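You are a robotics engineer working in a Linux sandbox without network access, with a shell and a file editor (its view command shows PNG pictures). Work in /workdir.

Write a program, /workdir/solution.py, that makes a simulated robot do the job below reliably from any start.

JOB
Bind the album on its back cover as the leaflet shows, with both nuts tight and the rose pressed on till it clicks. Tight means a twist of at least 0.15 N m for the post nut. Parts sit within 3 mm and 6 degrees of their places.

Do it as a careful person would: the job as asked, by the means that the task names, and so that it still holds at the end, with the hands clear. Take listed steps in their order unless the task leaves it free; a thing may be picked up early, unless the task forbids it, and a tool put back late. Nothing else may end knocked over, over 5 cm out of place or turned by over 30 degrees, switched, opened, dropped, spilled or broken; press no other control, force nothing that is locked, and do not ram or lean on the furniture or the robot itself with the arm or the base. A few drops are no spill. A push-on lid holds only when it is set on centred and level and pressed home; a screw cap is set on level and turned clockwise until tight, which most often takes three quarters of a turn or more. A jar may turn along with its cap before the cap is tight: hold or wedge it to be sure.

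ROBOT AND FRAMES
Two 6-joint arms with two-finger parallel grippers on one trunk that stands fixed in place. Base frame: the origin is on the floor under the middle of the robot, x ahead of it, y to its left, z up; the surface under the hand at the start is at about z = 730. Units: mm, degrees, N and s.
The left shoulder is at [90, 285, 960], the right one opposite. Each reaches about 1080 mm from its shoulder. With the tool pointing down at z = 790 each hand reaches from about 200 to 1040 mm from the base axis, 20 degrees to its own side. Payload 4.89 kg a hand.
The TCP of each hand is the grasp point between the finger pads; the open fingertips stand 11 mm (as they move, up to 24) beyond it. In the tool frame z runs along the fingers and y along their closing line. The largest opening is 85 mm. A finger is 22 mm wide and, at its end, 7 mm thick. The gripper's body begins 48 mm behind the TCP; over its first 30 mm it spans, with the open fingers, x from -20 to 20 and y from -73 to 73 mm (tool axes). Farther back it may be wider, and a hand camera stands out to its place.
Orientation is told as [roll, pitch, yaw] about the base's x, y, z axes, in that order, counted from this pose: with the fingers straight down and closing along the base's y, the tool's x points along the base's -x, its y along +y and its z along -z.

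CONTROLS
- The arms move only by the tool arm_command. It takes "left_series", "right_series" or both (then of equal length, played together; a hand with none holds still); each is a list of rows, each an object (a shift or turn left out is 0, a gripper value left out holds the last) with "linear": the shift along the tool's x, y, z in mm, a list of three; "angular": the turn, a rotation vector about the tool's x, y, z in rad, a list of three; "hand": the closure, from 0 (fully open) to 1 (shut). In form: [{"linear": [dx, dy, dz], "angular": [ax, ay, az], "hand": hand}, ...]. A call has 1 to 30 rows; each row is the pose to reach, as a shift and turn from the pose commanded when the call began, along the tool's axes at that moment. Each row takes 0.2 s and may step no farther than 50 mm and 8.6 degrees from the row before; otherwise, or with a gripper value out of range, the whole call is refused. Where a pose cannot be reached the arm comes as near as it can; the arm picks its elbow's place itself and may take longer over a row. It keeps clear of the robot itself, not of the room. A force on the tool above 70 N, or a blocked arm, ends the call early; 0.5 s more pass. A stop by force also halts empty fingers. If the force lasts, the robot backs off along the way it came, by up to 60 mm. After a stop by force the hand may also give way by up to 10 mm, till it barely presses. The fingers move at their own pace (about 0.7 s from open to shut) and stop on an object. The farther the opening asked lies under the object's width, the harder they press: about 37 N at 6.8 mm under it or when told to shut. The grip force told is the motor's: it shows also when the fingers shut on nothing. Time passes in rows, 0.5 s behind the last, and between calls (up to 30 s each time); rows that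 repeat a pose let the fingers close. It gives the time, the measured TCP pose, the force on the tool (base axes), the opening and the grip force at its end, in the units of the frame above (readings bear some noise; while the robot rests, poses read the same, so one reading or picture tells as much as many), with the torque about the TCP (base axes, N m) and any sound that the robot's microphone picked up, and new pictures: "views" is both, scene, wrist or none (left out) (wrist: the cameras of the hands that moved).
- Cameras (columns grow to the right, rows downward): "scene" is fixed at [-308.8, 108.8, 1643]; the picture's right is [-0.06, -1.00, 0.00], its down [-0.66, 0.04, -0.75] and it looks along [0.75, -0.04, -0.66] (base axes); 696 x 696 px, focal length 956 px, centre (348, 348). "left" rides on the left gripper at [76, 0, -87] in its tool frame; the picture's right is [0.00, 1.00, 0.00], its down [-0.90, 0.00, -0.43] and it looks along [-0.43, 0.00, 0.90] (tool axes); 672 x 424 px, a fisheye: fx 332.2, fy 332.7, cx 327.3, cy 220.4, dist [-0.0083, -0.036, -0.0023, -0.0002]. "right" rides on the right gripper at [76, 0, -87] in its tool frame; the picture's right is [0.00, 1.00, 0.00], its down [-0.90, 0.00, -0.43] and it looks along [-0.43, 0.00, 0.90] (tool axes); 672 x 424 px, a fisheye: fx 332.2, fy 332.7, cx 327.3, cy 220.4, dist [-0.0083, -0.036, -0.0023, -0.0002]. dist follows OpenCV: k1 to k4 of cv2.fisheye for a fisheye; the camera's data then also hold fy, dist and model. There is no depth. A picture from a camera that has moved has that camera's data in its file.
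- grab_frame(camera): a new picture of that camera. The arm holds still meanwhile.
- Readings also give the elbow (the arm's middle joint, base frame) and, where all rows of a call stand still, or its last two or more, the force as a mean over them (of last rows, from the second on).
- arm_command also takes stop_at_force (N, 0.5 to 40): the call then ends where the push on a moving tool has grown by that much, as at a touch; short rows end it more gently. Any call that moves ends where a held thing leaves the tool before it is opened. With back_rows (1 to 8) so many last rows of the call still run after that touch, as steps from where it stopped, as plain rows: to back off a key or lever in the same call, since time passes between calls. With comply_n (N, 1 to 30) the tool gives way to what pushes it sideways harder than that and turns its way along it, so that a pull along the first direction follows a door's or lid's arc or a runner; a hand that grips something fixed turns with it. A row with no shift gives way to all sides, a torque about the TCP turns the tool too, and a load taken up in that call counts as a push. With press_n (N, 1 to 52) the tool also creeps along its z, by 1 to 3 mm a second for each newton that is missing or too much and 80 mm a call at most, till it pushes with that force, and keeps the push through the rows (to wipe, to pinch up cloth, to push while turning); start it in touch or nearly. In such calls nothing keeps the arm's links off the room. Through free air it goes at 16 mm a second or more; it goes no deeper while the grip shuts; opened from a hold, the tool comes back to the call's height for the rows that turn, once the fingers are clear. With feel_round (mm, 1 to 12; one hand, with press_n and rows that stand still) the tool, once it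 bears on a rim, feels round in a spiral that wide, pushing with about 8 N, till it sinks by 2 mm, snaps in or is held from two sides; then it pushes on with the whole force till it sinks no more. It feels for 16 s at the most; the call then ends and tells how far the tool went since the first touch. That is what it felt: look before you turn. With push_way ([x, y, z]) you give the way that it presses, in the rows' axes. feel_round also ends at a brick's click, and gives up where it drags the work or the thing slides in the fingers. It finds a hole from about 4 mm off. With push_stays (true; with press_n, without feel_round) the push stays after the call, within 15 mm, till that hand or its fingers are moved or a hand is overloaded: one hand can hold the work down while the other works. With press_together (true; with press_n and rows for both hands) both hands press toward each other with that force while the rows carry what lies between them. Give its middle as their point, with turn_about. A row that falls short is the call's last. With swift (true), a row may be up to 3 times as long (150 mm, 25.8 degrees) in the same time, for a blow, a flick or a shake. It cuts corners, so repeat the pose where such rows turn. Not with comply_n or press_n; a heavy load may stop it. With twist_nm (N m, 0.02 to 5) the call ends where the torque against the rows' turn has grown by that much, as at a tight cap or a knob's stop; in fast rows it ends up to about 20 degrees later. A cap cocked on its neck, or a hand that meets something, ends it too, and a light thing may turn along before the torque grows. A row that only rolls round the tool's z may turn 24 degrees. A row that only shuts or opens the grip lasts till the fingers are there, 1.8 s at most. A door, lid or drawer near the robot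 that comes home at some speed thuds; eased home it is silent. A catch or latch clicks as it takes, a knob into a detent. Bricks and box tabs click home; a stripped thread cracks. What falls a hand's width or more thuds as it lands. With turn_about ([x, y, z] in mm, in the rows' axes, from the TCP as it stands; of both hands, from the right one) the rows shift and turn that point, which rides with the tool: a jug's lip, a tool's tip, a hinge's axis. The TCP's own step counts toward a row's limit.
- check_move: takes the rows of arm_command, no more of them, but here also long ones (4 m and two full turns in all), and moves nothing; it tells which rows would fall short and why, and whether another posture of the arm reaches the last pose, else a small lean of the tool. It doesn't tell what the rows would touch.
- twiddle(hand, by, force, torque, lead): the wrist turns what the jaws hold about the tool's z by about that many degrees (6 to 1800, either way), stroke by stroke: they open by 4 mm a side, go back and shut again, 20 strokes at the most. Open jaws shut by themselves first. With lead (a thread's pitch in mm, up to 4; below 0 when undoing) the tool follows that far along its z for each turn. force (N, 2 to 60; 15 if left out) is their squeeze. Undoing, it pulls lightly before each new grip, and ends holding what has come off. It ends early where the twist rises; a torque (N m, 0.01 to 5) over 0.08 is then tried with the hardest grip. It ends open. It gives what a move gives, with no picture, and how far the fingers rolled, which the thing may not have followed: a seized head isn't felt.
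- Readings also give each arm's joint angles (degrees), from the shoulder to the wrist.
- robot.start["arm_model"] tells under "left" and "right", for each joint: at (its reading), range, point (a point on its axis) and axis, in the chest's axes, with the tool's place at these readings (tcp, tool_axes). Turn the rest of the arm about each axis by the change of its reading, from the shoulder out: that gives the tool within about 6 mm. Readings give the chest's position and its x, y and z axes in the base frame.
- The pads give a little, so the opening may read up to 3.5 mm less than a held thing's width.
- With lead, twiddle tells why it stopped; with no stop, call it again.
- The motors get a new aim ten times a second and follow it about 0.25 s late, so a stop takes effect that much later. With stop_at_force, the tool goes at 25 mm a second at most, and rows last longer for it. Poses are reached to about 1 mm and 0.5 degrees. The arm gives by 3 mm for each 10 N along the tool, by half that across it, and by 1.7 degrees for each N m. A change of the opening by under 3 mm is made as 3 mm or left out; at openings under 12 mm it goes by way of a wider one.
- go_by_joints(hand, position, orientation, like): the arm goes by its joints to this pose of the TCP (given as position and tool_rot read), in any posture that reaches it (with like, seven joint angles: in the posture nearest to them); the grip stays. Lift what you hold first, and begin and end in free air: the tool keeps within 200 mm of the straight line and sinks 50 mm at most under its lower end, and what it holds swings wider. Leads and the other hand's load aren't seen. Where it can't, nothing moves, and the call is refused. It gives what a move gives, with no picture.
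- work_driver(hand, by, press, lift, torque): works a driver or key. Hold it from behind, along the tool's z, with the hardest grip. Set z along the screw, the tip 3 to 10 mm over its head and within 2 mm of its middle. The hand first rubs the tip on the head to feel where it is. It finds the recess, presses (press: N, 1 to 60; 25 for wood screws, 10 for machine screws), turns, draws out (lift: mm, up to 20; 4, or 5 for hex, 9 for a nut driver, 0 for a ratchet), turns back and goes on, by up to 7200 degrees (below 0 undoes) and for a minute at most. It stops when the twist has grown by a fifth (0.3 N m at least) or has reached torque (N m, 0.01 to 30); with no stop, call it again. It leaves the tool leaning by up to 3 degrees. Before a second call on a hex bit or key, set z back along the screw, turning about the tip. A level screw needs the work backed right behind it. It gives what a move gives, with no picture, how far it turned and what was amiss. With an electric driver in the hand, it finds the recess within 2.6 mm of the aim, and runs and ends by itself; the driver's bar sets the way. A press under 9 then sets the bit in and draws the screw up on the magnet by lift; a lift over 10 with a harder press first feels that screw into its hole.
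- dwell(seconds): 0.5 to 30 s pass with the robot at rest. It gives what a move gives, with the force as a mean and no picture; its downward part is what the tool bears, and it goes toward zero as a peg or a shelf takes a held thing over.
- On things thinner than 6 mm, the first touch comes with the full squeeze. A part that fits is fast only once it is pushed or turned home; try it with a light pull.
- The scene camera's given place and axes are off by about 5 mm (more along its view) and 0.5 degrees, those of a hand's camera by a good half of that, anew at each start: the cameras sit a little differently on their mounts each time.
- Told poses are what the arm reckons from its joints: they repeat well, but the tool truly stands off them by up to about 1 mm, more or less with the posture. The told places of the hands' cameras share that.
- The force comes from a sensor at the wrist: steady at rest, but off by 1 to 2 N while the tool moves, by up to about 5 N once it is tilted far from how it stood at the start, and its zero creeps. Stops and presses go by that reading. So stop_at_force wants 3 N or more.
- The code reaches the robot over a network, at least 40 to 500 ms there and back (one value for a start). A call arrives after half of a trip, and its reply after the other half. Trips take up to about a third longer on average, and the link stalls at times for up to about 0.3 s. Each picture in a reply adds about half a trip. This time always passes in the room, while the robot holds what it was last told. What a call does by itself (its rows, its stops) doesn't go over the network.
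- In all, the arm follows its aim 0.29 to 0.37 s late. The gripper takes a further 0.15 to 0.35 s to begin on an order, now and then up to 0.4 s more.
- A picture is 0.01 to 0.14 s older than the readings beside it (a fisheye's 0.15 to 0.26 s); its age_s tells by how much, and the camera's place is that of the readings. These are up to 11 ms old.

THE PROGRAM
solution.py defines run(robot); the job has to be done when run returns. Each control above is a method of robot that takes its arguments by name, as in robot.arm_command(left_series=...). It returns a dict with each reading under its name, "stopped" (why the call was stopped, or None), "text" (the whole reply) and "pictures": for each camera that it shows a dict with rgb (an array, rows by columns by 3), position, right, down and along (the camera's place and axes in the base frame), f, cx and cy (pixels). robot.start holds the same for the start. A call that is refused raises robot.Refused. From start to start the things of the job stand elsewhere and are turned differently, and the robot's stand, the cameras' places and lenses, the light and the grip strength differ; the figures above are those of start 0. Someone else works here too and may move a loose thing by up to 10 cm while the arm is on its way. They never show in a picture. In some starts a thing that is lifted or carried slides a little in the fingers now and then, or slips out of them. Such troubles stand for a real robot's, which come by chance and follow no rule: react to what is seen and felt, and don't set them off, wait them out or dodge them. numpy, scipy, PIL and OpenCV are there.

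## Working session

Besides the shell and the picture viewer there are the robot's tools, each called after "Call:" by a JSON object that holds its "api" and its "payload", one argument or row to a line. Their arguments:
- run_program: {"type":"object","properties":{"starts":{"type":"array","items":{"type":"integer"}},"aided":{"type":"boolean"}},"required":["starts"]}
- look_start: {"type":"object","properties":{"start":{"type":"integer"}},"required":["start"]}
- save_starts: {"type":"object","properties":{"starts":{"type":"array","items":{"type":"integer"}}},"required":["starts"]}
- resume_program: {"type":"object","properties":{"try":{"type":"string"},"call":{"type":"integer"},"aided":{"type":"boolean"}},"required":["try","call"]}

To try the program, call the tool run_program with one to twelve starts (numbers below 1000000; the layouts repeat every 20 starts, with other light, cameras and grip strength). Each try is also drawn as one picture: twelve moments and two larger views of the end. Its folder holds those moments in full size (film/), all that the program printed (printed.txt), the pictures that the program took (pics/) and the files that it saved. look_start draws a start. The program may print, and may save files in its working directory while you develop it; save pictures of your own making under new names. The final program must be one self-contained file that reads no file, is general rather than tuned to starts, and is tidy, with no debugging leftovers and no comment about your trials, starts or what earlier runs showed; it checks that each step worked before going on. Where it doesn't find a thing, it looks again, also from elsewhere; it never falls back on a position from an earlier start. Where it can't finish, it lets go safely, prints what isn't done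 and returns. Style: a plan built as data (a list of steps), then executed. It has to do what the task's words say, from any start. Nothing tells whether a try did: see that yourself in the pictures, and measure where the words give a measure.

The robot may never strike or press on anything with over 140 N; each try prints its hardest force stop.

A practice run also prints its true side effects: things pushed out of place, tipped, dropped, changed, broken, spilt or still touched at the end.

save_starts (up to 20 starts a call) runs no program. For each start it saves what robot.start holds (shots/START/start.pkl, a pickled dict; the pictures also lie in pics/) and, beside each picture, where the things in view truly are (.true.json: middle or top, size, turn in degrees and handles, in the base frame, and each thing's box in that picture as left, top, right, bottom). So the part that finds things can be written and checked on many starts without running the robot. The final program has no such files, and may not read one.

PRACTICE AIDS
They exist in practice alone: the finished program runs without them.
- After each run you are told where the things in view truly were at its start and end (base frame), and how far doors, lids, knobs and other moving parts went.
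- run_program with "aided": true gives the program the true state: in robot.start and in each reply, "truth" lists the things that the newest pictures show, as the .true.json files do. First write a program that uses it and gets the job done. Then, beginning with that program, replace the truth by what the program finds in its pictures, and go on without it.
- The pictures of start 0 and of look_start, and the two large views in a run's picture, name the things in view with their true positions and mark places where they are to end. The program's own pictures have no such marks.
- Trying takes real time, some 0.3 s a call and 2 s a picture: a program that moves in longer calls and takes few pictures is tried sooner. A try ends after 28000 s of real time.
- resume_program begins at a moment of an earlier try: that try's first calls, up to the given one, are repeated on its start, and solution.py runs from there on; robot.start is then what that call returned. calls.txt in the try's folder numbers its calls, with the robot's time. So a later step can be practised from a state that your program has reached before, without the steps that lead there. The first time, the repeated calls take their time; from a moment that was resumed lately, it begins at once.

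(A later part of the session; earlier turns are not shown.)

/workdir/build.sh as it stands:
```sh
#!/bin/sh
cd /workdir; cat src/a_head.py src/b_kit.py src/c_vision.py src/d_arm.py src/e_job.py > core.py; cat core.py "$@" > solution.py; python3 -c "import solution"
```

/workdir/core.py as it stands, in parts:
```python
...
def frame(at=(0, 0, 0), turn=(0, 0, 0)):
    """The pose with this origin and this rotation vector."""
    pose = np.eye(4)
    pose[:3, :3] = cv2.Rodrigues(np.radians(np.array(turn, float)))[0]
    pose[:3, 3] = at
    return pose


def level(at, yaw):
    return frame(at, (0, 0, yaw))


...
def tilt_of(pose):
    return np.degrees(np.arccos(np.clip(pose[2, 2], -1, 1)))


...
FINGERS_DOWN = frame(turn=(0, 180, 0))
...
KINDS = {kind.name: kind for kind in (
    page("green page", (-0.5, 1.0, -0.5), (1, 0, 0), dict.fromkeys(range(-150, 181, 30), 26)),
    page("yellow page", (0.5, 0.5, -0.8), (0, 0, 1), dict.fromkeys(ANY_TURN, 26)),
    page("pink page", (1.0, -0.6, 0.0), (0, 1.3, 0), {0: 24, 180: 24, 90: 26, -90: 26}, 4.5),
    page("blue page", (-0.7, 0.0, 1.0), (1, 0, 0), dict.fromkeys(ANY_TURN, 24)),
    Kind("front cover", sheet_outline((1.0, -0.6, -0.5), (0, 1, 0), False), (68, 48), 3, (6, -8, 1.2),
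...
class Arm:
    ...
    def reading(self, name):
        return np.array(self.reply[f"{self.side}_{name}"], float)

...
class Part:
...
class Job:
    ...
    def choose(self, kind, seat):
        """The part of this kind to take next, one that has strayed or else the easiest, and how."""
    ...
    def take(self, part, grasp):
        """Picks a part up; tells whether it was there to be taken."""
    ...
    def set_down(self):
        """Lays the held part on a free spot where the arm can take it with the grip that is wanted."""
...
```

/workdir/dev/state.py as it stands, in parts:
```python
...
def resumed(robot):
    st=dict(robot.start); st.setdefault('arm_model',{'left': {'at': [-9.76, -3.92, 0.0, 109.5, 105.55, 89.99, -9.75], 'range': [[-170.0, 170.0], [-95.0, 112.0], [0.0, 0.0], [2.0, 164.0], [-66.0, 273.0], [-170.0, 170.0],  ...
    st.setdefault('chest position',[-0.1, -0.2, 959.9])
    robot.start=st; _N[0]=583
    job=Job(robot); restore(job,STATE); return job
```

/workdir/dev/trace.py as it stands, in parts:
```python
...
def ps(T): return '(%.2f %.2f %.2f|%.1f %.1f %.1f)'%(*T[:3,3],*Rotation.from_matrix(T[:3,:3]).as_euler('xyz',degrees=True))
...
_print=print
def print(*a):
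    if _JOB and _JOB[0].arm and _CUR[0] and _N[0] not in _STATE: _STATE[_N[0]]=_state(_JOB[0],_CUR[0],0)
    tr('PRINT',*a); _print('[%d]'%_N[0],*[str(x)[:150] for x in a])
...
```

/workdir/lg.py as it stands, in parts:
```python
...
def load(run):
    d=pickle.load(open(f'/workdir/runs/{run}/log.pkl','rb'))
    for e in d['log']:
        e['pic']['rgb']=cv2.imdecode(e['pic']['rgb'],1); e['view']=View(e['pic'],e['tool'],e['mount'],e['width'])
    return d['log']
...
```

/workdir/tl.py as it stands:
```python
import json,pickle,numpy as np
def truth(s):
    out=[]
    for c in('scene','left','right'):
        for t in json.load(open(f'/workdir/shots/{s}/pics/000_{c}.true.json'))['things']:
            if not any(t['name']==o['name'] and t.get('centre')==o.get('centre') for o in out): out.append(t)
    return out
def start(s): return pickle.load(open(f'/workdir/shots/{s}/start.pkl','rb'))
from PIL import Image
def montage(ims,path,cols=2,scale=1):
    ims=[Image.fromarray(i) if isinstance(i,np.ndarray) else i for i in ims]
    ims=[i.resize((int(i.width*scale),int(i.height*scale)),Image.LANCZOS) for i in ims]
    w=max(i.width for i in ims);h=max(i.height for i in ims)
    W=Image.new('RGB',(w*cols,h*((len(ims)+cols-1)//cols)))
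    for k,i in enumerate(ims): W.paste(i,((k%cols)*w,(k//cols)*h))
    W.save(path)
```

```bash
cd /workdir && cat src/b_kit.py src/d_arm.py; ls runs | tail -20; ls runs/044_start132; tail -40 runs/044_start132/calls.txt | cut -c1-220
```

```text
# ---------------------------------------------------------------- the kit

MAT_TOP = 736.0
MAT_DEPTH = 6.0
COVER_DEPTH = 3.5       # from the mat to where the fingers feel the back cover
MAT = (np.array([0.0, -30.0]), np.array([360.0, 160.0]))    # middle, half size (album's frame)
POSTS = np.array([[-57.0, 31.0, 0.0], [-57.0, -31.0, 0.0]])
POST_HEIGHT = 60.0
SPINE = (-57, 0)        # midway between the posts
PITCH = 1.0             # of the posts' thread
TIGHT = 0.22            # N m; the twist that the nuts are given
STUD_HEIGHT = 5.0

# Mixes of red, green and blue that fall where an edge is crossed outward.
WARM = (1.0, 0.0, -0.4)
LIGHT = (0.45, 0.45, 0.45)
CREAM = (0.5, 0.7, -0.5)
BROWN = (1.0, 0.0, -1.0)

# signed tells whether the mixes are sure to fall outward, rather than rise.
Outline = namedtuple("Outline", "points normals mixes groups faint signed")


def outline(*edges, faint=()):
    """Gathers the samples of some edges; bright light may wipe out the faint ones."""
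    rows = [row + (group, group >= len(edges))
            for group, edge in enumerate((*edges, *faint)) for row in edge]
    return Outline(*(np.array(column) for column in zip(*rows)), signed=True)


def line(start, end, mix, step=3):
    """Samples of a straight edge whose outside lies to the right."""
    start, run = np.array(start + (0,), float), np.subtract(end + (0,), start + (0,))
    count = int(norm(run) / step)
    return [(start + run * (k + 0.5) / count, np.cross(unit(run), UP), mix) for k in range(count)]


def arc(middle, radius, mix, angles=range(0, 360, 18)):
    """Samples of a round edge; a negative radius makes it a hole."""
    ways = [level((0, 0, 0), angle)[:3, 0] for angle in angles]
    return [(middle + radius * way, way, mix) for way in ways]


def petal(start, tip, end):
    """Samples of a third of an ellipse through three points of a petal's rim."""
    middle = np.add(start, end) - tip
    axes = np.array([tip - middle, np.subtract(end, start) / np.sqrt(3), UP])
    return [(middle + way @ axes, unit(np.cross(np.cross(UP, way) @ axes, UP)), mix)
            for _, way, mix in arc(middle, 1, CREAM, range(-60, 61, 12))]


def sheet_outline(tint, pale, photo):
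    """tint falls from a sheet's paper to what it lies on, pale from its spine and photo to the paper."""
    spine = (line((-42, 48), (-64, 48), WARM) + line((-68, 44), (-68, -44), WARM)
             + line((-64, -48), (-42, -48), WARM))
    paper = [line((-38, -48), (64, -48), tint), line((68, -44), (68, 44), tint),
             line((64, 48), (-38, 48), tint), line((-40, -46), (-40, 46), pale)]
    if photo:
        paper.append(line((18, -35), (60, -35), pale) + line((62, -33), (62, 33), pale)
                     + line((60, 35), (18, 35), pale))
    return outline(spine, *(arc(post, -3.5, WARM) for post in POSTS), faint=paper)


BACK_COVER = outline(line((-38, -48), (48, -48), BROWN), line((68, -28), (68, 28), BROWN),
                     line((48, 48), (-38, 48), BROWN), line((-68, 28), (-68, -28), WARM),
                     line((-40, -46), (-40, 46), LIGHT))
HOLDERS = outline(line((-76.4, -32), (-76.4, -55), WARM) + line((-75, -56.4), (-52, -56.4), WARM),
                  line((52, -56.4), (75, -56.4), WARM) + line((76.4, -55), (76.4, -32), WARM),
                  line((76.4, 32), (76.4, 55), WARM) + line((75, 56.4), (52, 56.4), WARM),
                  line((-52, 56.4), (-75, 56.4), WARM) + line((-76.4, 55), (-76.4, 32), WARM))
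SPACER = outline(line((10, -45), (10, 45), WARM) + line((8, 48), (-8, 48), WARM, 2),
                 line((-10, 45), (-10, -45), WARM) + line((-8, -48), (8, -48), WARM, 2),
                 arc((0, 31, 0), -3.5, WARM), arc((0, -31, 0), -3.5, WARM))
NUT = outline(arc((0, 0, 0), 10.7, WARM, range(0, 360, 10)), arc((0, 0, 0), -3.1, WARM))
NUT_UNDERSIDE = outline(arc((0, 0, 0), 10.7, WARM, range(0, 360, 10)), arc((0, 0, 3), -3.1, WARM))
ROSE = outline(petal((0.0, 17.0, -1.5), (-8.5, 17.3, 0.4), (-11.1, 12.0, 0.1))
               + petal((11.6, 13.5, -1.1), (8.2, 16.7, 1.2), (3.7, 16.6, 1.7))
               + petal((15.9, 0.6, -1.7), (16.6, 7.3, 1.0), (12.6, 9.5, 2.0))
               + petal((8.6, -14.2, 0.0), (14.7, -10.7, 1.6), (15.2, -6.6, 0.5))
               + petal((-4.9, -14.0, -1.0), (-0.6, -17.2, 1.4), (3.2, -14.9, 1.1))
               + petal((-14.8, -7.0, 0.6), (-13.0, -11.7, 0.8), (-9.0, -14.0, 1.1))
               + petal((-16.2, 6.8, 0.4), (-19.2, 1.7, 0.5), (-17.7, -2.6, 1.2)))


Body = namedtuple("Body", "points belt tilts")


def round_body(rims, belt, tilts):
    """A body with rims (radius, height) that is widest at belt and may lie overturned at tilts."""
    points = [point for radius, z in rims for point, _, _ in arc((0, 0, z), radius, None)]
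    return Body(np.array(points), belt * UP, tilts)


@dataclass(frozen=True, eq=False)
class Kind:
    """What is known about one kind of part."""
    name: str
    outline: Outline
    half: tuple         # half of its length and width
    depth: float        # from its frame down to its underside
    grip: tuple         # where the fingertips go
    widths: dict        # the grip's width for each turn of the hand about that point
    fitting: tuple      # the turns in which it can be put on the album
    repeat: int = 360   # the turn after which it looks the same
    guises: tuple = ()  # rotations that a first match of its outline may overlook
    waist: float = 0    # how far along y from the grip its handle is widest
    body: Body = None   # the round shape of a small part, which may roll over
    stance: tuple = (0, 0, 0)   # the hand's shift, roll and lean in the grip that is wanted

    @property
    def small(self):
        """Too small for a picture to tell its height and tilt well."""
        return self.body is not None

    def turns(self, reach):
        """The range of turns worth trying when its own is known to within reach."""
        return (-reach, reach + 1) if self.repeat > 1 else (0, 1)


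def page(name, tint, pale, widths, waist=0):
    return Kind(name, sheet_outline(tint, pale, True), (68, 48), 2, (2, 0, 1.2), widths, (0, 15, -15),
                waist=waist)


ANY_TURN = tuple(range(-165, 181, 15))
KINDS = {kind.name: kind for kind in (
    page("green page", (-0.5, 1.0, -0.5), (1, 0, 0), dict.fromkeys(range(-150, 181, 30), 26)),
    page("yellow page", (0.5, 0.5, -0.8), (0, 0, 1), dict.fromkeys(ANY_TURN, 26)),
    page("pink page", (1.0, -0.6, 0.0), (0, 1.3, 0), {0: 24, 180: 24, 90: 26, -90: 26}, 4.5),
    page("blue page", (-0.7, 0.0, 1.0), (1, 0, 0), dict.fromkeys(ANY_TURN, 24)),
    Kind("front cover", sheet_outline((1.0, -0.6, -0.5), (0, 1, 0), False), (68, 48), 3, (6, -8, 1.2),
         {0: 20, 180: 20, 90: 44, -90: 44}, (0,)),
    Kind("spacer", SPACER, (10, 48), 9, (0, 0, -7.5), {90: 20, -90: 20}, (90, -90), 180,
         guises=((0, 20, 0), (0, -20, 0))),
    Kind("nut", NUT, (11, 11), 12, (0, 0, -9.5), dict.fromkeys(ANY_TURN, 22), ANY_TURN, 1,
         body=round_body(((11, 0), (11, -9), (6, -12)), -4.5, (90, 180))),
    Kind("rose", ROSE, (18, 18), 11, (0, 0, -9), dict.fromkeys(ANY_TURN, 31), ANY_TURN,
         guises=tuple((0, 0, 360 * k / 7) for k in range(1, 7)),
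         body=round_body(((7, 8), (17.5, 1), (7, -11)), -1, (0, 45, 90, 135, 180))),
)}
# A spacer that shows its underside is darker than some pages; it is taken by one end to be turned over.
OVERTURNED_SPACER = replace(KINDS["spacer"], outline=SPACER._replace(signed=False), stance=(36, 0, 48))

# The colour of each sheet's paper, measured against its cream spine.
SHADES = {"back cover": (1, 0.75, 0.67), "front cover": (1, 0.43, 0.6), "green page": (0.6, 1, 0.63),
          "yellow page": (1, 1, 0.6), "pink page": (1, 0.77, 1), "blue page": (0.38, 0.65, 1)}

# ---------------------------------------------------------------- the arms

OPENING = 85.0      # of the fully open gripper
TIP = 24.0          # how far the nearly shut fingertips stand beyond the TCP
FINGER = 11.0       # half of a finger's width
NEAREST = 330.0     # from an arm's base axis, where the hand stays well clear of the robot
GIVE = 0.3          # mm by which the arm gives to each newton along the tool
ROWS = 22           # a call's rows; together they turn less than half a turn


class Arm:
    """One arm: its reach, its moves and its hand camera."""

    def __init__(self, robot, side):
        self.robot, self.side, self.reply = robot, side, robot.start
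        model = robot.start["arm_model"][side]
        point, axis = np.array(model["point"]), np.array(model["axis"])
        self.base = point[0] + robot.start["chest position"]
        self.offset = (point[5] - point[0]) @ axis[1]
        self.span = sum(norm(np.cross(point[b] - point[a], axis[1])) for a, b in ((1, 3), (3, 4)))
        self.knuckle = abs((point[6] - point[5]) @ axis[5])
        self.neck = abs((model["tcp"] - point[5]) @ axis[6])
        self.mount = inv(self.pose) @ told_pose(robot.start["pictures"][side])
        self.album = None   # the back cover's pose as this arm measures it
        self.heard = ""     # the sounds picked up during its moves

    def reading(self, name):
        return np.array(self.reply[f"{self.side}_{name}"], float)

    @property
    def pose(self):
        turn = Rotation.from_euler("xyz", self.reading("tool_rot"), degrees=True)
        return frame(self.reading("position"), turn.as_rotvec(degrees=True)) @ FINGERS_DOWN

    def wrist(self, position, along):
        """How far the arm is stretched, and the tool's pose with the last joint at zero."""
        centre = position - self.neck * along - self.base
        heading = np.arctan2(centre[1], centre[0])
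        heading -= np.arcsin(np.clip(self.offset / norm(centre[:2]), -1, 1))
        across = np.array([-np.sin(heading), np.cos(heading), 0])
        outward = unit(np.cross(along, across))
        pose = frame(position)
        pose[:3, :3] = np.column_stack([-outward, np.cross(outward, along), along])
        return norm(centre - self.offset * across - self.knuckle * outward), pose

    def posture(self, pose):
        """The reach to spare and the last joint's angle with the tool at this pose."""
        stretch, untwisted = self.wrist(pose[:3, 3], pose[:3, 2])
        return self.span - stretch, yaw_of(inv(untwisted) @ pose)

    def reaches(self, pose, spare=10):
        reach, twist = self.posture(pose)
        return reach > spare and abs(twist) < 174 - spare / 2

    def radius(self, pose):
        return norm(pose[:2, 3] - self.base[:2])

    def within_reach(self, pose):
        """The pose, shifted toward or away from the arm's base until it is easy to reach."""
        outward = np.append(unit(pose[:2, 3] - self.base[:2]), 0)
        pose = frame(outward * max(0, NEAREST - self.radius(pose))) @ pose
        while self.posture(pose)[0] < 20:
            pose = frame(-5 * outward) @ pose
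        return pose

    def way(self, start, goal, pace):
        """Poses from start to goal that skirt the arm's base and keep the wrist in range."""
        twists = self.posture(start)[1], self.posture(goal)[1]
        nearest = min(NEAREST, self.radius(start), self.radius(goal))

        def between(share):
            mix = (1 - share) * start + share * goal
            out = mix[:2, 3] - self.base[:2]
            mix[:2, 3] += unit(out) * max(0, nearest - norm(out))
            twist = (1 - share) * twists[0] + share * twists[1]
            return self.wrist(mix[:3, 3], unit(mix[:3, 2]))[1] @ frame(turn=(0, 0, twist))

        count = 1
        while True:
            poses = [between(k / count) for k in range(count + 1)]
            steps = [inv(a) @ b for a, b in zip(poses, poses[1:])]
            excess = max(max(norm(s[:3, 3]) / pace, norm(turn_of(s)) / 7.5) for s in steps)
            if excess <= 1:
                return poses[1:]
            count = int(count * excess) + 1

    def series(self, poses, **extra):
        rows, last = [], np.zeros(3)
        for step in inv(self.pose) @ np.array(poses):
            turn = turn_of(step)
            long_way = turn * (1 - 360 / max(norm(turn), 1e-9))
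            last = turn if norm(turn - last) <= norm(long_way - last) else long_way
            rows.append({"linear": step[:3, 3].tolist(), "angular": np.radians(last).tolist(), **extra})
        return {f"{self.side}_series": rows}

    def command(self, poses, width, **options):
        extra = {} if width is None else {"hand": 1 - width / OPENING}
        self.reply = self.robot.arm_command(**self.series(poses, **extra), **options)
        self.heard += str(self.reply.get("heard", ""))

    def route(self, goals, pace):
        legs = zip((self.pose,) + goals, goals)
        return [pose for start, goal in legs for pose in self.way(start, goal, pace)]

    def can_go(self, *goals):
        """Whether the robot itself finds the way through these poses free."""
        poses = self.route(goals, 45)
        poses = poses[::-(1 + len(poses) // 30)][::-1]
        return "fall short" not in self.robot.check_move(**self.series(poses))["text"]

    def move(self, *goals, pace=45, width=None, **options):
        """Moves through the poses, by pace mm a row; tells why it was stopped, if it was."""
        poses = self.route(goals, pace)
        for first in range(0, len(poses), ROWS):
            self.command(poses[first:first + ROWS], width, **options)
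            if self.reply["stopped"]:
                break
        return self.reply["stopped"]

    def distance(self, goal):
        return norm(self.pose[:3, 3] - goal[:3, 3])

    def settle(self, *goals, **options):
        """A move that makes up once for a small shortfall; tells why it was stopped, if it was."""
        stopped = self.move(*goals, **options)
        if not stopped and 3 < self.distance(goals[-1]) < 15:
            stopped = self.move(goals[-1], **options)
        return stopped

    def go(self, *goals, **options):
        """A move that has to arrive."""
        stopped = self.settle(*goals, **options)
        if stopped or self.distance(goals[-1]) > 5:
            raise Trouble(stopped or f"the {self.side} hand fell short")

    def stay(self, rows=1, width=None, **options):
        self.command([self.pose] * rows, width, **options)

    def press(self, force, **options):
        """Pushes down with this force for a moment, then eases off."""
        self.stay(rows=10, press_n=force, **options)
        for _ in range(3):
            push = self.reading("wrist_force")[2]
            if push > 4:
                self.move(raised(self.pose, push * GIVE))

    def load(self):
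        """The downward force on the resting tool."""
        self.stay(rows=6)
        return -self.reading("wrist_force")[2]

    def look(self):
        self.stay(views="wrist")
        return View(self.reply["pictures"][self.side], self.pose, self.mount, self.reading("width"))
041_start12
041_start14
041_start18
041_start3
041_start7
041_start8
042_start1
043_start1
044_start130
044_start131
044_start132
044_start133
044_start134
044_start135
044_start136
044_start137
044_start138
044_start139
045_start131
045_start132
calls.txt
film
film.png
pics
printed.txt
solution.py
1055 1924.1 s arm_command
1056 1925.6 s arm_command
1057 1927.2 s arm_command
1058 1928.1 s arm_command
1059 1928.4 s check_move
1060 1930.1 s arm_command
1061 1931.8 s arm_command
1062 1933.0 s arm_command
1063 1934.5 s arm_command
1064 1934.7 s check_move
1065 1936.6 s arm_command
1066 1937.4 s arm_command
1067 1938.9 s arm_command
1068 1941.5 s arm_command
1069 1942.4 s arm_command
1070 1944.5 s arm_command
1071 1945.8 s arm_command
1072 1947.5 s arm_command
1073 1948.3 s arm_command
1074 1948.7 s check_move
1075 1950.3 s arm_command
1076 1952.0 s arm_command
1077 1953.3 s arm_command
1078 1954.8 s arm_command
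1079 1954.9 s check_move
1080 1956.4 s arm_command
1081 1957.3 s arm_command
1082 1958.7 s arm_command
1083 1961.4 s arm_command
1084 1962.2 s arm_command
1085 1964.4 s arm_command
1086 1965.6 s arm_command
1087 1967.3 s arm_command
1088 1968.2 s arm_command
1089 1968.5 s check_move
1090 1970.2 s arm_command
1091 1971.8 s arm_command
1092 1973.1 s arm_command
1093 1974.5 s arm_command
1094 1979.1 s arm_command
```

```bash
cd /workdir && cat mkstate.py dev/go_on.py dev/trace.py dev/stop.py; cat runs/044_start132/printed.txt | head -30; grep -n twiddle runs/044_start132/calls.txt; sed -n 305,326p src/e_job.py
```

```text
# usage: mkstate.py RUNDIR CALL LAYOUT -> dev/state.py
import pickle,sys,numpy as np
d=pickle.load(open(sys.argv[1]+'/log.pkl','rb')); n=int(sys.argv[2])
def L(x):
    if isinstance(x,np.ndarray): return x.tolist()
    if isinstance(x,np.generic): return x.item()
    if isinstance(x,dict): return {k:L(v) for k,v in x.items()}
    if isinstance(x,(list,tuple)): return [L(v) for v in x]
    return x
s=pickle.load(open(f'shots/{sys.argv[3]}/start.pkl','rb'))
pics={c:{k:L(v) for k,v in p.items() if k!='rgb'} for c,p in s['pictures'].items()}
open('dev/state.py','w').write(f'''
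STATE={L(d['state'][n])!r}
def resumed(robot):
    st=dict(robot.start); st.setdefault('arm_model',{L(s['arm_model'])!r}); st['pictures']={pics!r}
    st.setdefault('chest position',{L(s['chest position'])!r})
    robot.start=st; _N[0]={n}
    job=Job(robot); restore(job,STATE); return job
''')
def experiment(robot):
    job=resumed(robot)
    for step in PLAN[STATE.get('next',10):STATE['next']+1]:
        if not job.carry_out(step): break
    job.carry_out(LEAVE)
    print([(t['name'][:6],t['centre'][2],t.get('tilt')) for t in robot.grab_frame(camera='scene').get('truth',[]) if 'spacer' in t['name']])

# ======== development tracing (not part of the final program)
import pickle, time as _time
np.set_printoptions(precision=2, suppress=True, linewidth=200)
_LOG=[]; _T=[]; _N=[0]; _JOB=[]
def tr(*a): _T.append('[%d] '%_N[0]+' '.join(str(x) for x in a))
def ps(T): return '(%.2f %.2f %.2f|%.1f %.1f %.1f)'%(*T[:3,3],*Rotation.from_matrix(T[:3,:3]).as_euler('xyz',degrees=True))
class _Spy:
    def __init__(s,r): s._r=r; s.start=r.start; s.Refused=r.Refused
    def __getattr__(s,n):
        f=getattr(s._r,n)
        def g(**k):
            _N[0]+=1; r=f(**k)
            if n in('twiddle',) or r.get('stopped') or 'press_n' in k or 'twist_nm' in k or 'sound' in r['text'] or 'heard' in r['text']:
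                h=k.get('hand') or ('left' if 'left_series' in k else 'right')
                tr('  >',n,{a:b for a,b in k.items() if 'series' not in a},r.get(h+'_position'),r.get(h+'_wrist_force'),r.get(h+'_torque'),r.get(h+'_width'),[l.replace("the force on the tool changed by as much as was asked; the commanded pose now lies on the row's line, as far along as the tool got",'touch') for l in r['text'].split('\n') if not l.startswith(('left_','right_','chest','clock')) and 'joints allow' not in l])
            return r
        return g
def _wrap(cls,name,after):
    f=getattr(cls,name)
    def g(self,*a,**k):
        r=f(self,*a,**k); after(self,r,*a); return r
    setattr(cls,name,g)
def _look(s,v):
    j=_JOB[0]
    _LOG.append(dict(n=_N[0],side=s.side,pic={**v.picture,'rgb':cv2.imencode('.png',v.picture['rgb'])[1]},tool=v.tool,mount=s.mount,width=s.reading('width'),album=j.album,held=j.held and j.held.kind.name,hold=j.grasp and j.grasp.hold,stack=j.stack))
_wrap(Arm,'look',_look)
_wrap(Job,'__init__',lambda s,r,*a:_JOB.append(s))
_wrap(Job,'measure_album',lambda s,r:tr('cal',s.arm.side,ps(s.arm.album),ps(s.arm.mount)))
_wrap(Job,'survey',lambda s,r,*a:tr('survey',*[p.kind.name[:3]+ps(p.pose) for p in s.loose]))
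_wrap(Job,'choose',lambda s,r,*a:tr('CHOOSE',r[0].kind.name,r[1].arm.side,'direct' if r[1].direct else 'relay',ps(FINGERS_DOWN@r[1].hold)))
_S=[]
_fit=fit
def fit(*a,**k):
    r=_fit(*a,**k); _S.append(r.support); return r
def _sup():
    m=max(_S[-8:],default=0); _S.clear(); return 's%.2f'%m
_wrap(Job,'follow',lambda s,r,p,v:tr('  follow',r,ps(p.pose),_sup()))
_wrap(Job,'check_hold',lambda s,r:tr('  hold',ps(FINGERS_DOWN@s.grasp.hold),_sup(),'w',s.arm.reading('width'),'F',s.arm.reading('wrist_force'),'at',ps(inv(s.album)@s.held_pose())))
_wrap(Job,'line_up',lambda s,r,g:tr('  lined',ps(inv(g)@s.held_pose())))
_wrap(Job,'feel_height',lambda s,r,*a:tr('  felt',a,'%.2f'%r))
_STATE={}
def _done(s,r,p):
    tr('DONE' if r else 'FAILED',p.name,'t',s.arm and s.arm.reply['clock'])
    _STATE[_N[0]]=_state(s,p,1)
def _state(s,p,done):
    return dict(arm=s.arm.side,arms={a.side:(a.mount,a.album) for a in s.arms},album=s.album,stack=s.stack,loose=[(q.kind.name,q.pose) for q in s.loose],wanted=list(s.wanted),nutted=list(s.nutted),top=s.top and PLAN.index(s.top),
      next=[q.name for q in PLAN+[LEAVE]].index(p.name)+done,held=s.held and (s.held.kind.name,s.held.pose),lost=s.lost and (s.lost.kind.name,s.lost.pose),grasp=s.grasp and tuple(s.grasp)[1:])
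_CUR=[None]; _co=Job.carry_out
def _carry(s,p): _CUR[0]=p; return _co(s,p)
Job.carry_out=_carry
_wrap(Job,'carry_out',_done)
_wrap(Arm,'load',lambda s,r:tr('  load',r))
_wrap(Job,'top_layer',lambda s,r:tr('  cover',ps(inv(s.album)@r),_sup(),s.stack))
_wrap(Job,'nut_height',lambda s,r,*a:tr('  nut height %.2f'%r,_sup()))
_wrap(Job,'press_spine',lambda s,r,k:tr('  spine %.1f'%r))
_wrap(Job,'examine',lambda s,r,k,p:tr('EXAMINE',k.name,p,r is not None and (ps(r),tilt_of(r))))
_wrap(Job,'lift',lambda s,r,*a:tr('  lifted',ps(s.arm.pose),s.arm.reading('width')))
_wrap(Job,'tip_upward',lambda s,r:tr('  tipped',r))
_wrap(Job,'spot',lambda s,r,p,v:tr('LOOKFOR',p.kind.name,ps(inv(s.album)@p.pose),'->',r and ps(inv(s.album)@r.pose),'OVER' if r and r.kind is OVERTURNED_SPACER else ''))
_wrap(Job,'topple',lambda s,r:tr('TOPPLED'))
_wrap(Job,'push_clear',lambda s,r,p:tr('PUSHED'))
_print=print
def print(*a):
    if _JOB and _JOB[0].arm and _CUR[0] and _N[0] not in _STATE: _STATE[_N[0]]=_state(_JOB[0],_CUR[0],0)
    tr('PRINT',*a); _print('[%d]'%_N[0],*[str(x)[:150] for x in a])
def restore(job,st):
    for a in job.arms:
        m,al=st['arms'][a.side]; a.mount=np.array(m); a.album=None if al is None else np.array(al)
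        if a.side==st['arm']: job.arm=a
    job.album=np.array(st['album']);job.stack=st['stack'];job.loose=[Part(KINDS[n],np.array(p)) for n,p in st['loose']];job.wanted=list(st['wanted'])
    job.nutted=st.get('nutted',[]); job.top=PLAN[min(9,st['next']-1)] if st['next']>1 else None
    for k in('held','lost'):
        if st.get(k): setattr(job,k,Part(KINDS[st[k][0]],np.array(st[k][1])))
    if st.get('grasp'): job.grasp=Grasp(job.arm,np.array(st['grasp'][0]),*st['grasp'][1:])
_run=run
def run(robot):
    t0=_time.process_time()
    try: globals().get('experiment',_run)(_Spy(robot))
    finally:
        tr('cpu',_time.process_time()-t0)
        open('trace.txt','w').write('\n'.join(_T)+'\n'); pickle.dump(dict(log=_LOG,state=_STATE),open('log.pkl','wb'))
_C=[0]
def _sd(s,r):
    _C[0]+=s.loose[-1].kind.name=='rose'
    if _C[0]>2: raise SystemError('stop')
_wrap(Job,'set_down',_sd)
press on the rose: the rose could not be taken
press on the rose: the rose could not be taken
press on the rose: the rose could not be taken
press on the rose: the rose could not be taken
press on the rose: the rose could not be taken
press on the rose: the rose could not be taken
Not done: press on the rose
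393:393 739.6 s twiddle
397:397 804.4 s twiddle
401:401 845.4 s twiddle
426:426 943.8 s twiddle
430:430 1009.5 s twiddle
434:434 1049.8 s twiddle

    def find(self, kind):
        """Makes sure that a loose part of this kind is known and lies the right way up."""
        views = []
        if self.lost:
            found, views = self.look_for(self.lost)
            self.lost = None
            if found and kind.small:
                self.loose.remove(found)
                self.stand_up(kind, found.pose[:3, 3])
        for rows, height in ((), 0), ((-30,), 200), ((-150, 70), 150):
            if rows and not self.known(kind):
                views = self.survey(rows, height)
            if kind.small and not self.known(kind):
                self.recover(kind, views)
        if not self.known(kind):
            raise Trouble(f"no loose {kind.name} is to be seen")

    def choose(self, kind, seat):
        """The part of this kind to take next, one that has strayed or else the easiest, and how."""
        parts = [part for part in self.known(kind) if part.strayed] or self.known(kind)
        options = [(cost, part, grasp) for part in parts for cost, grasp in self.grasps(part, seat)]
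```

```bash
cd /workdir && cat tr w; ./tr 045_start132 170 | tail -40
```

```text
#!/bin/sh
sed "s/arm_command//; s/the commanded pose.*//; s/{.hand.*0.22}//; s/'stop_at_force'/saf/; s/np.float64//; s/stopped in row [0-9]* (\w* hand)://" /workdir/runs/$1/trace.txt | cut -c1-${2:-170}
#!/bin/sh
echo "== $1"; ./tr $1 ${4:-140} | awk -F'[][]' -v a=$2 -v b=$3 '$2>=a && $2<=b'
[370] DONE screw on the first nut t 783.6
[371] CHOOSE nut left direct (0.00 0.00 -14.50|0.0 0.0 -30.0)
[373]   follow True (396.19 216.47 748.80|0.0 -0.0 -41.5) s1.00
[376]   follow True (396.36 216.76 748.80|0.0 -0.0 -38.1) s1.00
[379]   lifted (395.60 216.60 839.30|180.0 0.1 171.7) 21.7
[380]   hold (-0.33 0.11 -14.29|0.1 0.0 -30.1) s1.00 w 21.7 F [-1.4 -0.4 -2. ] at (-353.22 -167.28 84.71|0.2 -0.2 6.6)
[382]   load 0.3
[383]   hold (-0.33 0.12 -14.28|0.2 -0.2 -33.9) s1.00 w 21.7 F [-1.7 -0.6 -0.4] at (-57.28 -30.14 78.82|0.1 -0.4 -3.6)
[385]   lined (0.08 -0.19 0.22|0.2 0.2 -0.1)
[386]   >  {saf: 5} [701.8, 103.5, 822.0] [-0.7, -1.1, 0.1] [0.2, -0.11, -0.02] 21.7 [' touch']
[387]   >  {'press_n': 8, 'comply_n': 2} [701.9, 103.7, 821.9] [-1.4, -1.8, 7.7] [0.14, -0.09, -0.01] 21.7 []
[389]   hold (-0.06 0.10 -14.27|0.4 -0.4 -33.9) s1.00 w 21.7 F [-1.6 -0.4  4.2] at (-56.73 -30.44 67.33|0.0 -0.4 -0.1)
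[392]   nut height 7.12 s0.89
[394]   > twiddle  [701.1, 103.6, 820.5] [-1.3, -0.4, -0.9] [0.04, -0.16, -0.02] 32.7 ['fingers rolled: 900.0', 'strokes: 7']
[396]   nut height 3.82 s0.98
[398]   > twiddle  [701.8, 103.9, 817.8] [-1.3, 0.1, -0.1] [-0.03, -0.17, -0.02] 32.7 ['fingers rolled: 900.0', 'strokes: 7']
[400]   nut height 1.17 s0.82
[402]   > twiddle  [701.5, 103.4, 815.6] [-1.1, -0.3, -1.0] [0.03, -0.14, -0.02] 33.1 ['fingers rolled: 378.0', 'strokes: 5', 'stopped: the twist at the wrist rose to the
[404]   nut height 0.62 s0.80
[404] DONE screw on the second nut t 990.3
[408]   cover (-0.76 0.89 49.14|0.2 0.2 0.2) s0.60 49.349999999999994
[411] CHOOSE rose right relay (1.67 -0.00 -17.31|4.2 -15.4 -15.6)
[413]   follow True (924.40 -37.69 747.10|0.0 0.0 -139.6) s1.00
[416]   follow True (924.80 -37.81 747.10|-0.0 0.0 -139.6) s0.99
[419]   lifted (922.80 -40.10 841.00|179.8 -15.7 55.2) 29.6
[420]   hold (1.47 0.24 -17.15|3.6 -15.1 -15.4) s1.00 w 29.6 F [-0.9  0.4 -0.8] at (200.15 28.41 84.69|-0.2 0.1 -94.4)
[426] CHOOSE rose right direct (0.00 -0.00 -15.00|0.0 0.0 -150.0)
[428]   follow True (873.10 -60.90 747.10|-0.0 0.0 -139.5) s1.00
[431]   follow True (872.44 -60.95 747.10|-0.0 0.0 -139.4) s0.99
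[434]   lifted (872.50 -60.20 838.80|179.9 0.3 -169.4) 30.4
[435]   hold (0.09 0.12 -15.30|0.0 -0.1 -149.5) s0.92 w 30.4 F [-0.6 -0.6 -0.6] at (179.25 -24.57 83.80|0.1 0.2 -93.5)
[437]   hold (-0.03 0.08 -15.30|0.2 0.1 -149.8) s0.92 w 30.4 F [-1.1 -1.1  0.2] at (46.20 27.33 74.30|0.2 0.2 -0.9)
[438]   lined (-0.02 0.09 -0.05|0.2 0.2 0.3)
[439]   >  {saf: 5} [814.8, 72.6, 815.2] [-2.2, -0.1, 0.5] [0.14, -0.06, 0.02] 30.4 ['heard: snap']
[440]   >  {'press_n': 8, 'comply_n': 2} [814.8, 72.4, 815.1] [1.1, 1.0, 6.3] [0.19, -0.07, 0.01] 30.4 []
[443]   hold (-0.01 0.11 -15.30|0.3 0.3 -149.8) s0.92 w 30.4 F [-1.  -0.6  2.5] at (44.50 27.23 60.30|-0.3 0.1 0.3)
[444] DONE press on the rose t 1060.5
[444] PRINT The album is bound.
[446] DONE take the hands away t 1067.3
[446] cpu 28.812575154999998
```

```bash
cd /workdir && cat lg.py | head -60; ls runs/044_start132/pics | wc -l; cat > /tmp/a.py <<'E'
import json,glob,numpy as np
fs=sorted(glob.glob('runs/044_start132/pics/*.json'),key=lambda f:int(f.split('/')[-1].split('_')[0]))
fs=[f for f in fs if 'true' not in f]
for f in fs:
    n=int(f.split('/')[-1].split('_')[0])
    d=json.load(open(f))
    if n>0:
        last=(n,f.split('/')[-1],np.round(d['position'],1),round(float(np.degrees(np.arctan2(d['right'][1],d['right'][0])))-90,1),np.round(d['along'],3))
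        if fs.index(f)>len(fs)-135 and fs.index(f)<len(fs)-105: print(*last)
E
./py /tmp/a.py; sed -n 434,490p runs/044_start132/calls.txt | tr '\n' ';'
```

```text
import pickle,cv2,numpy as np
from core import *
from tl import montage
np.set_printoptions(precision=2, suppress=True, linewidth=200)
def ps(T): return '(%.2f %.2f %.2f|%.1f %.1f %.1f)'%(*T[:3,3],*Rotation.from_matrix(T[:3,:3]).as_euler('xyz',degrees=True))
def load(run):
    d=pickle.load(open(f'/workdir/runs/{run}/log.pkl','rb'))
    for e in d['log']:
        e['pic']['rgb']=cv2.imdecode(e['pic']['rgb'],1); e['view']=View(e['pic'],e['tool'],e['mount'],e['width'])
    return d['log']
def draw(view,shape,pose,scale=2,crop=True):
    im=cv2.resize(view.picture['rgb'],None,fx=scale,fy=scale,interpolation=cv2.INTER_CUBIC)
    e=find_edges(shape,view,pose,2); px=view.project(apply(pose,shape.points)); err=misfit(e,px,0)
    for p,w,s,r in zip(px,e.weights,e.shown,err):
        c=(0,0,255) if not s else (0,255,0) if w>0.1 and abs(r)<1.1 else (255,0,0)
        cv2.circle(im,tuple(((p+0.5)*scale-0.5).round().astype(int).tolist()),2,c,-1)
    if crop:
        lo=np.maximum(px.min(0)-25,0)*scale;hi=(px.max(0)+25)*scale
        im=im[int(lo[1]):int(hi[1]),int(lo[0]):int(hi[0])]
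    return im
def pics(run):
    import glob,json
    from PIL import Image
    out={}
    for f in sorted(glob.glob(f'/workdir/runs/{run}/pics/*.png'),key=lambda f:int(f.split('/')[-1].split('_')[0])):
        out[f.split('/')[-1][:-4]]=f
    return out
def pic(f):
    import json
    from PIL import Image
    d=json.load(open(f[:-4]+'.json')); d['rgb']=np.array(Image.open(f).convert('RGB')); return d
496
506 506_right.json [974.3   2.5 936.9] -139.5 [-0.231 -0.197 -0.953]
515 515_right.json [ 810.3 -132.6  921.2] 10.5 [ 0.432  0.074 -0.899]
518 518_right.json [800.6 -74.7 875. ] 10.5 [ 0.419  0.082 -0.904]
522 522_right.json [800.2 -74.  926.1] 10.5 [ 0.424  0.075 -0.903]
530 530_right.json [ 812.2 -133.9  921.9] 10.5 [ 0.419  0.082 -0.904]
533 533_right.json [799.  -74.9 874.7] 10.5 [ 0.429  0.079 -0.9  ]
538 538_right.json [801.3 -74.5 926.6] 11.0 [ 0.421  0.078 -0.904]
546 546_right.json [ 810.7 -133.3  920.8] 10.5 [ 0.427  0.079 -0.901]
549 549_right.json [799.5 -74.1 874.7] 10.0 [ 0.427  0.074 -0.901]
553 553_right.json [800.  -74.4 926.6] 10.5 [ 0.42   0.074 -0.905]
561 561_right.json [ 811.  -133.9  921. ] 10.1 [ 0.425  0.081 -0.902]
564 564_right.json [800.  -73.9 874.5] 9.6 [ 0.427  0.072 -0.901]
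568 568_right.json [799.5 -73.1 925.2] 9.6 [ 0.427  0.072 -0.901]
576 576_right.json [ 811.6 -132.9  921.3] 10.0 [ 0.423  0.071 -0.904]
579 579_right.json [799.5 -73.9 874.5] 9.5 [ 0.429  0.072 -0.9  ]
584 584_right.json [800.6 -74.3 925.3] 10.0 [ 0.428  0.076 -0.9  ]
592 592_right.json [ 810.5 -132.8  921.4] 10.1 [ 0.422  0.074 -0.904]
595 595_right.json [799.1 -73.  874.5] 9.0 [ 0.429  0.07  -0.901]
599 599_right.json [799.4 -73.  925.7] 9.0 [ 0.429  0.069 -0.901]
606 606_right.json [728.9 119.8 972. ] -44.9 [ 0.307 -0.301 -0.903]
608 608_right.json [767.9  81.  971.4] -44.9 [ 0.308 -0.301 -0.903]
611 611_right.json [ 810.6 -131.   921.7] 9.1 [ 0.424  0.067 -0.903]
614 614_right.json [800.6 -73.3 874.5] 9.6 [ 0.423  0.07  -0.904]
618 618_right.json [799.4 -72.  925.6] 9.6 [ 0.433  0.068 -0.899]
626 626_right.json [ 811.  -132.3  921.6] 9.6 [ 0.419  0.075 -0.905]
630 630_right.json [800.1 -74.8 874.9] 10.1 [ 0.429  0.075 -0.9  ]
634 634_right.json [799.  -73.3 925.4] 9.6 [ 0.43   0.071 -0.9  ]
642 642_right.json [ 810.4 -133.6  921.1] 10.1 [ 0.426  0.076 -0.901]
645 645_right.json [799.8 -73.6 874.8] 9.6 [ 0.42   0.068 -0.905]
434 1049.8 s twiddle;435 1051.2 s arm_command;436 1052.1 s arm_command;437 1054.8 s arm_command;438 1055.7 s arm_command;439 1057.2 s arm_command;440 1058.0 s arm_command;441 1062.5 s arm_command;442 1062.6 s check_move;443 1068.7 s arm_command;444 1069.8 s arm_command;445 1070.6 s arm_command;446 1072.1 s arm_command;447 1074.7 s arm_command;448 1075.6 s arm_command;449 1077.5 s arm_command;450 1079.0 s arm_command;451 1080.7 s arm_command;452 1081.5 s arm_command;453 1081.9 s check_move;454 1084.0 s arm_command;455 1085.6 s arm_command;456 1086.9 s arm_command;457 1088.4 s arm_command;458 1088.6 s check_move;459 1094.2 s arm_command;460 1095.1 s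 arm_command;461 1096.0 s arm_command;462 1097.3 s arm_command;463 1100.0 s arm_command;464 1100.9 s arm_command;465 1103.0 s arm_command;466 1104.3 s arm_command;467 1105.9 s arm_command;468 1106.8 s arm_command;469 1107.1 s check_move;470 1108.8 s arm_command;471 1110.4 s arm_command;472 1111.5 s arm_command;473 1113.0 s arm_command;474 1113.1 s check_move;475 1115.0 s arm_command;476 1115.9 s arm_command;477 1117.2 s arm_command;478 1119.9 s arm_command;479 1120.8 s arm_command;480 1122.9 s arm_command;481 1124.2 s arm_command;482 1125.9 s arm_command;483 1126.7 s arm_command;484 1127.1 s check_move;485 1128.7 s arm_command;486 1130.2 s arm_command;487 1131.5 s arm_command;488 1132.9 s arm_command;489 1133.1 s check_move;490 1135.1 s arm_command;
```

```bash
cd /workdir && ./py mkstate.py runs/045_start132 404 12 && cat > dev/why.py <<'E'
def experiment(robot):
    job=resumed(robot)
    job.arm=job.arms[0]; job.album=job.arm.album
    job.loose=[Part(KINDS['rose'],level((873,-60.9,747.1),-139.5))]
    kind=KINDS['rose']
    seat=frame((45.3,26.9,job.stack+kind.depth))
    _l=job.lift
    def lift(part,width,direct):
        _print('lift',direct,ps(job.arm.pose),ps(part.pose),job.arm.reply['stopped'],job.arm.reading('wrist_force'))
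        _l(part,width,direct)
    job.lift=lift
    for _ in range(2):
        part,grasp=job.choose(kind,job.album@seat)
        _print('choose',grasp.direct,ps(FINGERS_DOWN@grasp.hold))
        job.take(part,grasp)
        _print(job.grasp.direct,tilt_of(FINGERS_DOWN@job.grasp.hold),ps(FINGERS_DOWN@job.grasp.hold))
        job.set_down()
E
./build.sh dev/trace.py dev/state.py dev/why.py
```

```text
(no output)
```

Call:
{"api": "resume_program", "payload": {
  "try": "044_start132",
  "call": 473,
  "aided": true
}}

```text
start 132: the program ran to its end; ended at 1154 s after 30 calls; force stops 0; side effects: none; picture: runs/046_start132/film.png
truly, at the start (base frame, mm): green album page middle [577.0, 378.0, 742.0], turned 125.0 degrees; spine spacer middle [693.0, 226.0, 740.0], turned -41.0 degrees; yellow album page middle [904.0, -185.0, 742.0], turned 27.0 degrees; spine spacer middle [702.0, 173.0, 740.0], turned -36.0 degrees; pink album page middle [1026.0, -86.0, 742.0], turned -44.0 degrees; spine spacer middle [594.0, 127.0, 740.0], turned -48.0 degrees; blue album page middle [523.0, 233.0, 742.0], turned -48.0 degrees; spine spacer middle [771.0, -122.0, 740.0], turned 140.0 degrees; front cover middle [672.0, -7.0, 742.0], turned -44.0 degrees; post nut middle [396.0, 216.0, 742.0], turned -15.0 degrees; post nut middle [447.0, 160.0, 742.0], turned 21.0 degrees; cover rose middle [924.0, -37.0, 745.0], turned -139.0 degrees; album project board middle [742.0, 64.0, 735.0], turned -45.0 degrees; back cover middle [764.0, 85.0, 767.0], turned -45.0 degrees
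truly, at the end (base frame, mm): green album page middle [764.0, 85.0, 746.0], turned -45.0 degrees; spine spacer middle [724.0, 125.0, 770.0], turned -45.0 degrees; yellow album page middle [764.0, 85.0, 757.0], turned -45.0 degrees; spine spacer middle [723.0, 126.0, 781.0], turned -45.0 degrees; pink album page middle [765.0, 85.0, 768.0], turned -45.0 degrees; spine spacer middle [724.0, 125.0, 747.0], turned -45.0 degrees; blue album page middle [764.0, 86.0, 780.0], turned -45.0 degrees; spine spacer middle [724.0, 125.0, 758.0], turned 135.0 degrees; front cover middle [764.0, 86.0, 792.0], turned -45.0 degrees; post nut middle [745.0, 148.0, 795.0], turned -50.0 degrees; post nut middle [702.0, 104.0, 795.0], turned -13.0 degrees; cover rose middle [872.0, -60.0, 745.0], turned -141.0 degrees; album project board middle [743.0, 64.0, 735.0], turned -45.0 degrees; back cover middle [764.0, 85.0, 767.0], turned -45.0 degrees; folded yellow t-shirt middle [1142.0, -273.0, 740.0], turned -46.0 degrees; folded yellow t-shirt middle [1138.0, -283.0, 761.0], turned -44.0 degrees
choose True (0.00 -0.00 -15.00|0.0 0.0 -150.0)
lift True (874.30 -59.80 761.60|179.5 0.0 -170.0) (874.44 -59.61 747.10|-0.0 0.0 -139.7) None [-0.5  0.  -0.2]
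True 0.5400362281940121 (0.24 0.13 -14.70|0.5 -0.0 -149.4)
choose True (0.00 -0.00 -15.00|0.0 0.0 -150.0)
lift True (872.60 -60.70 762.00|179.9 0.1 -170.0) (872.60 -61.28 747.10|-0.0 0.0 -140.2) None [-0.9 -0.3  0.2]
True 0.19975242290690073 (0.21 0.22 -15.00|0.2 -0.0 -150.1)
```

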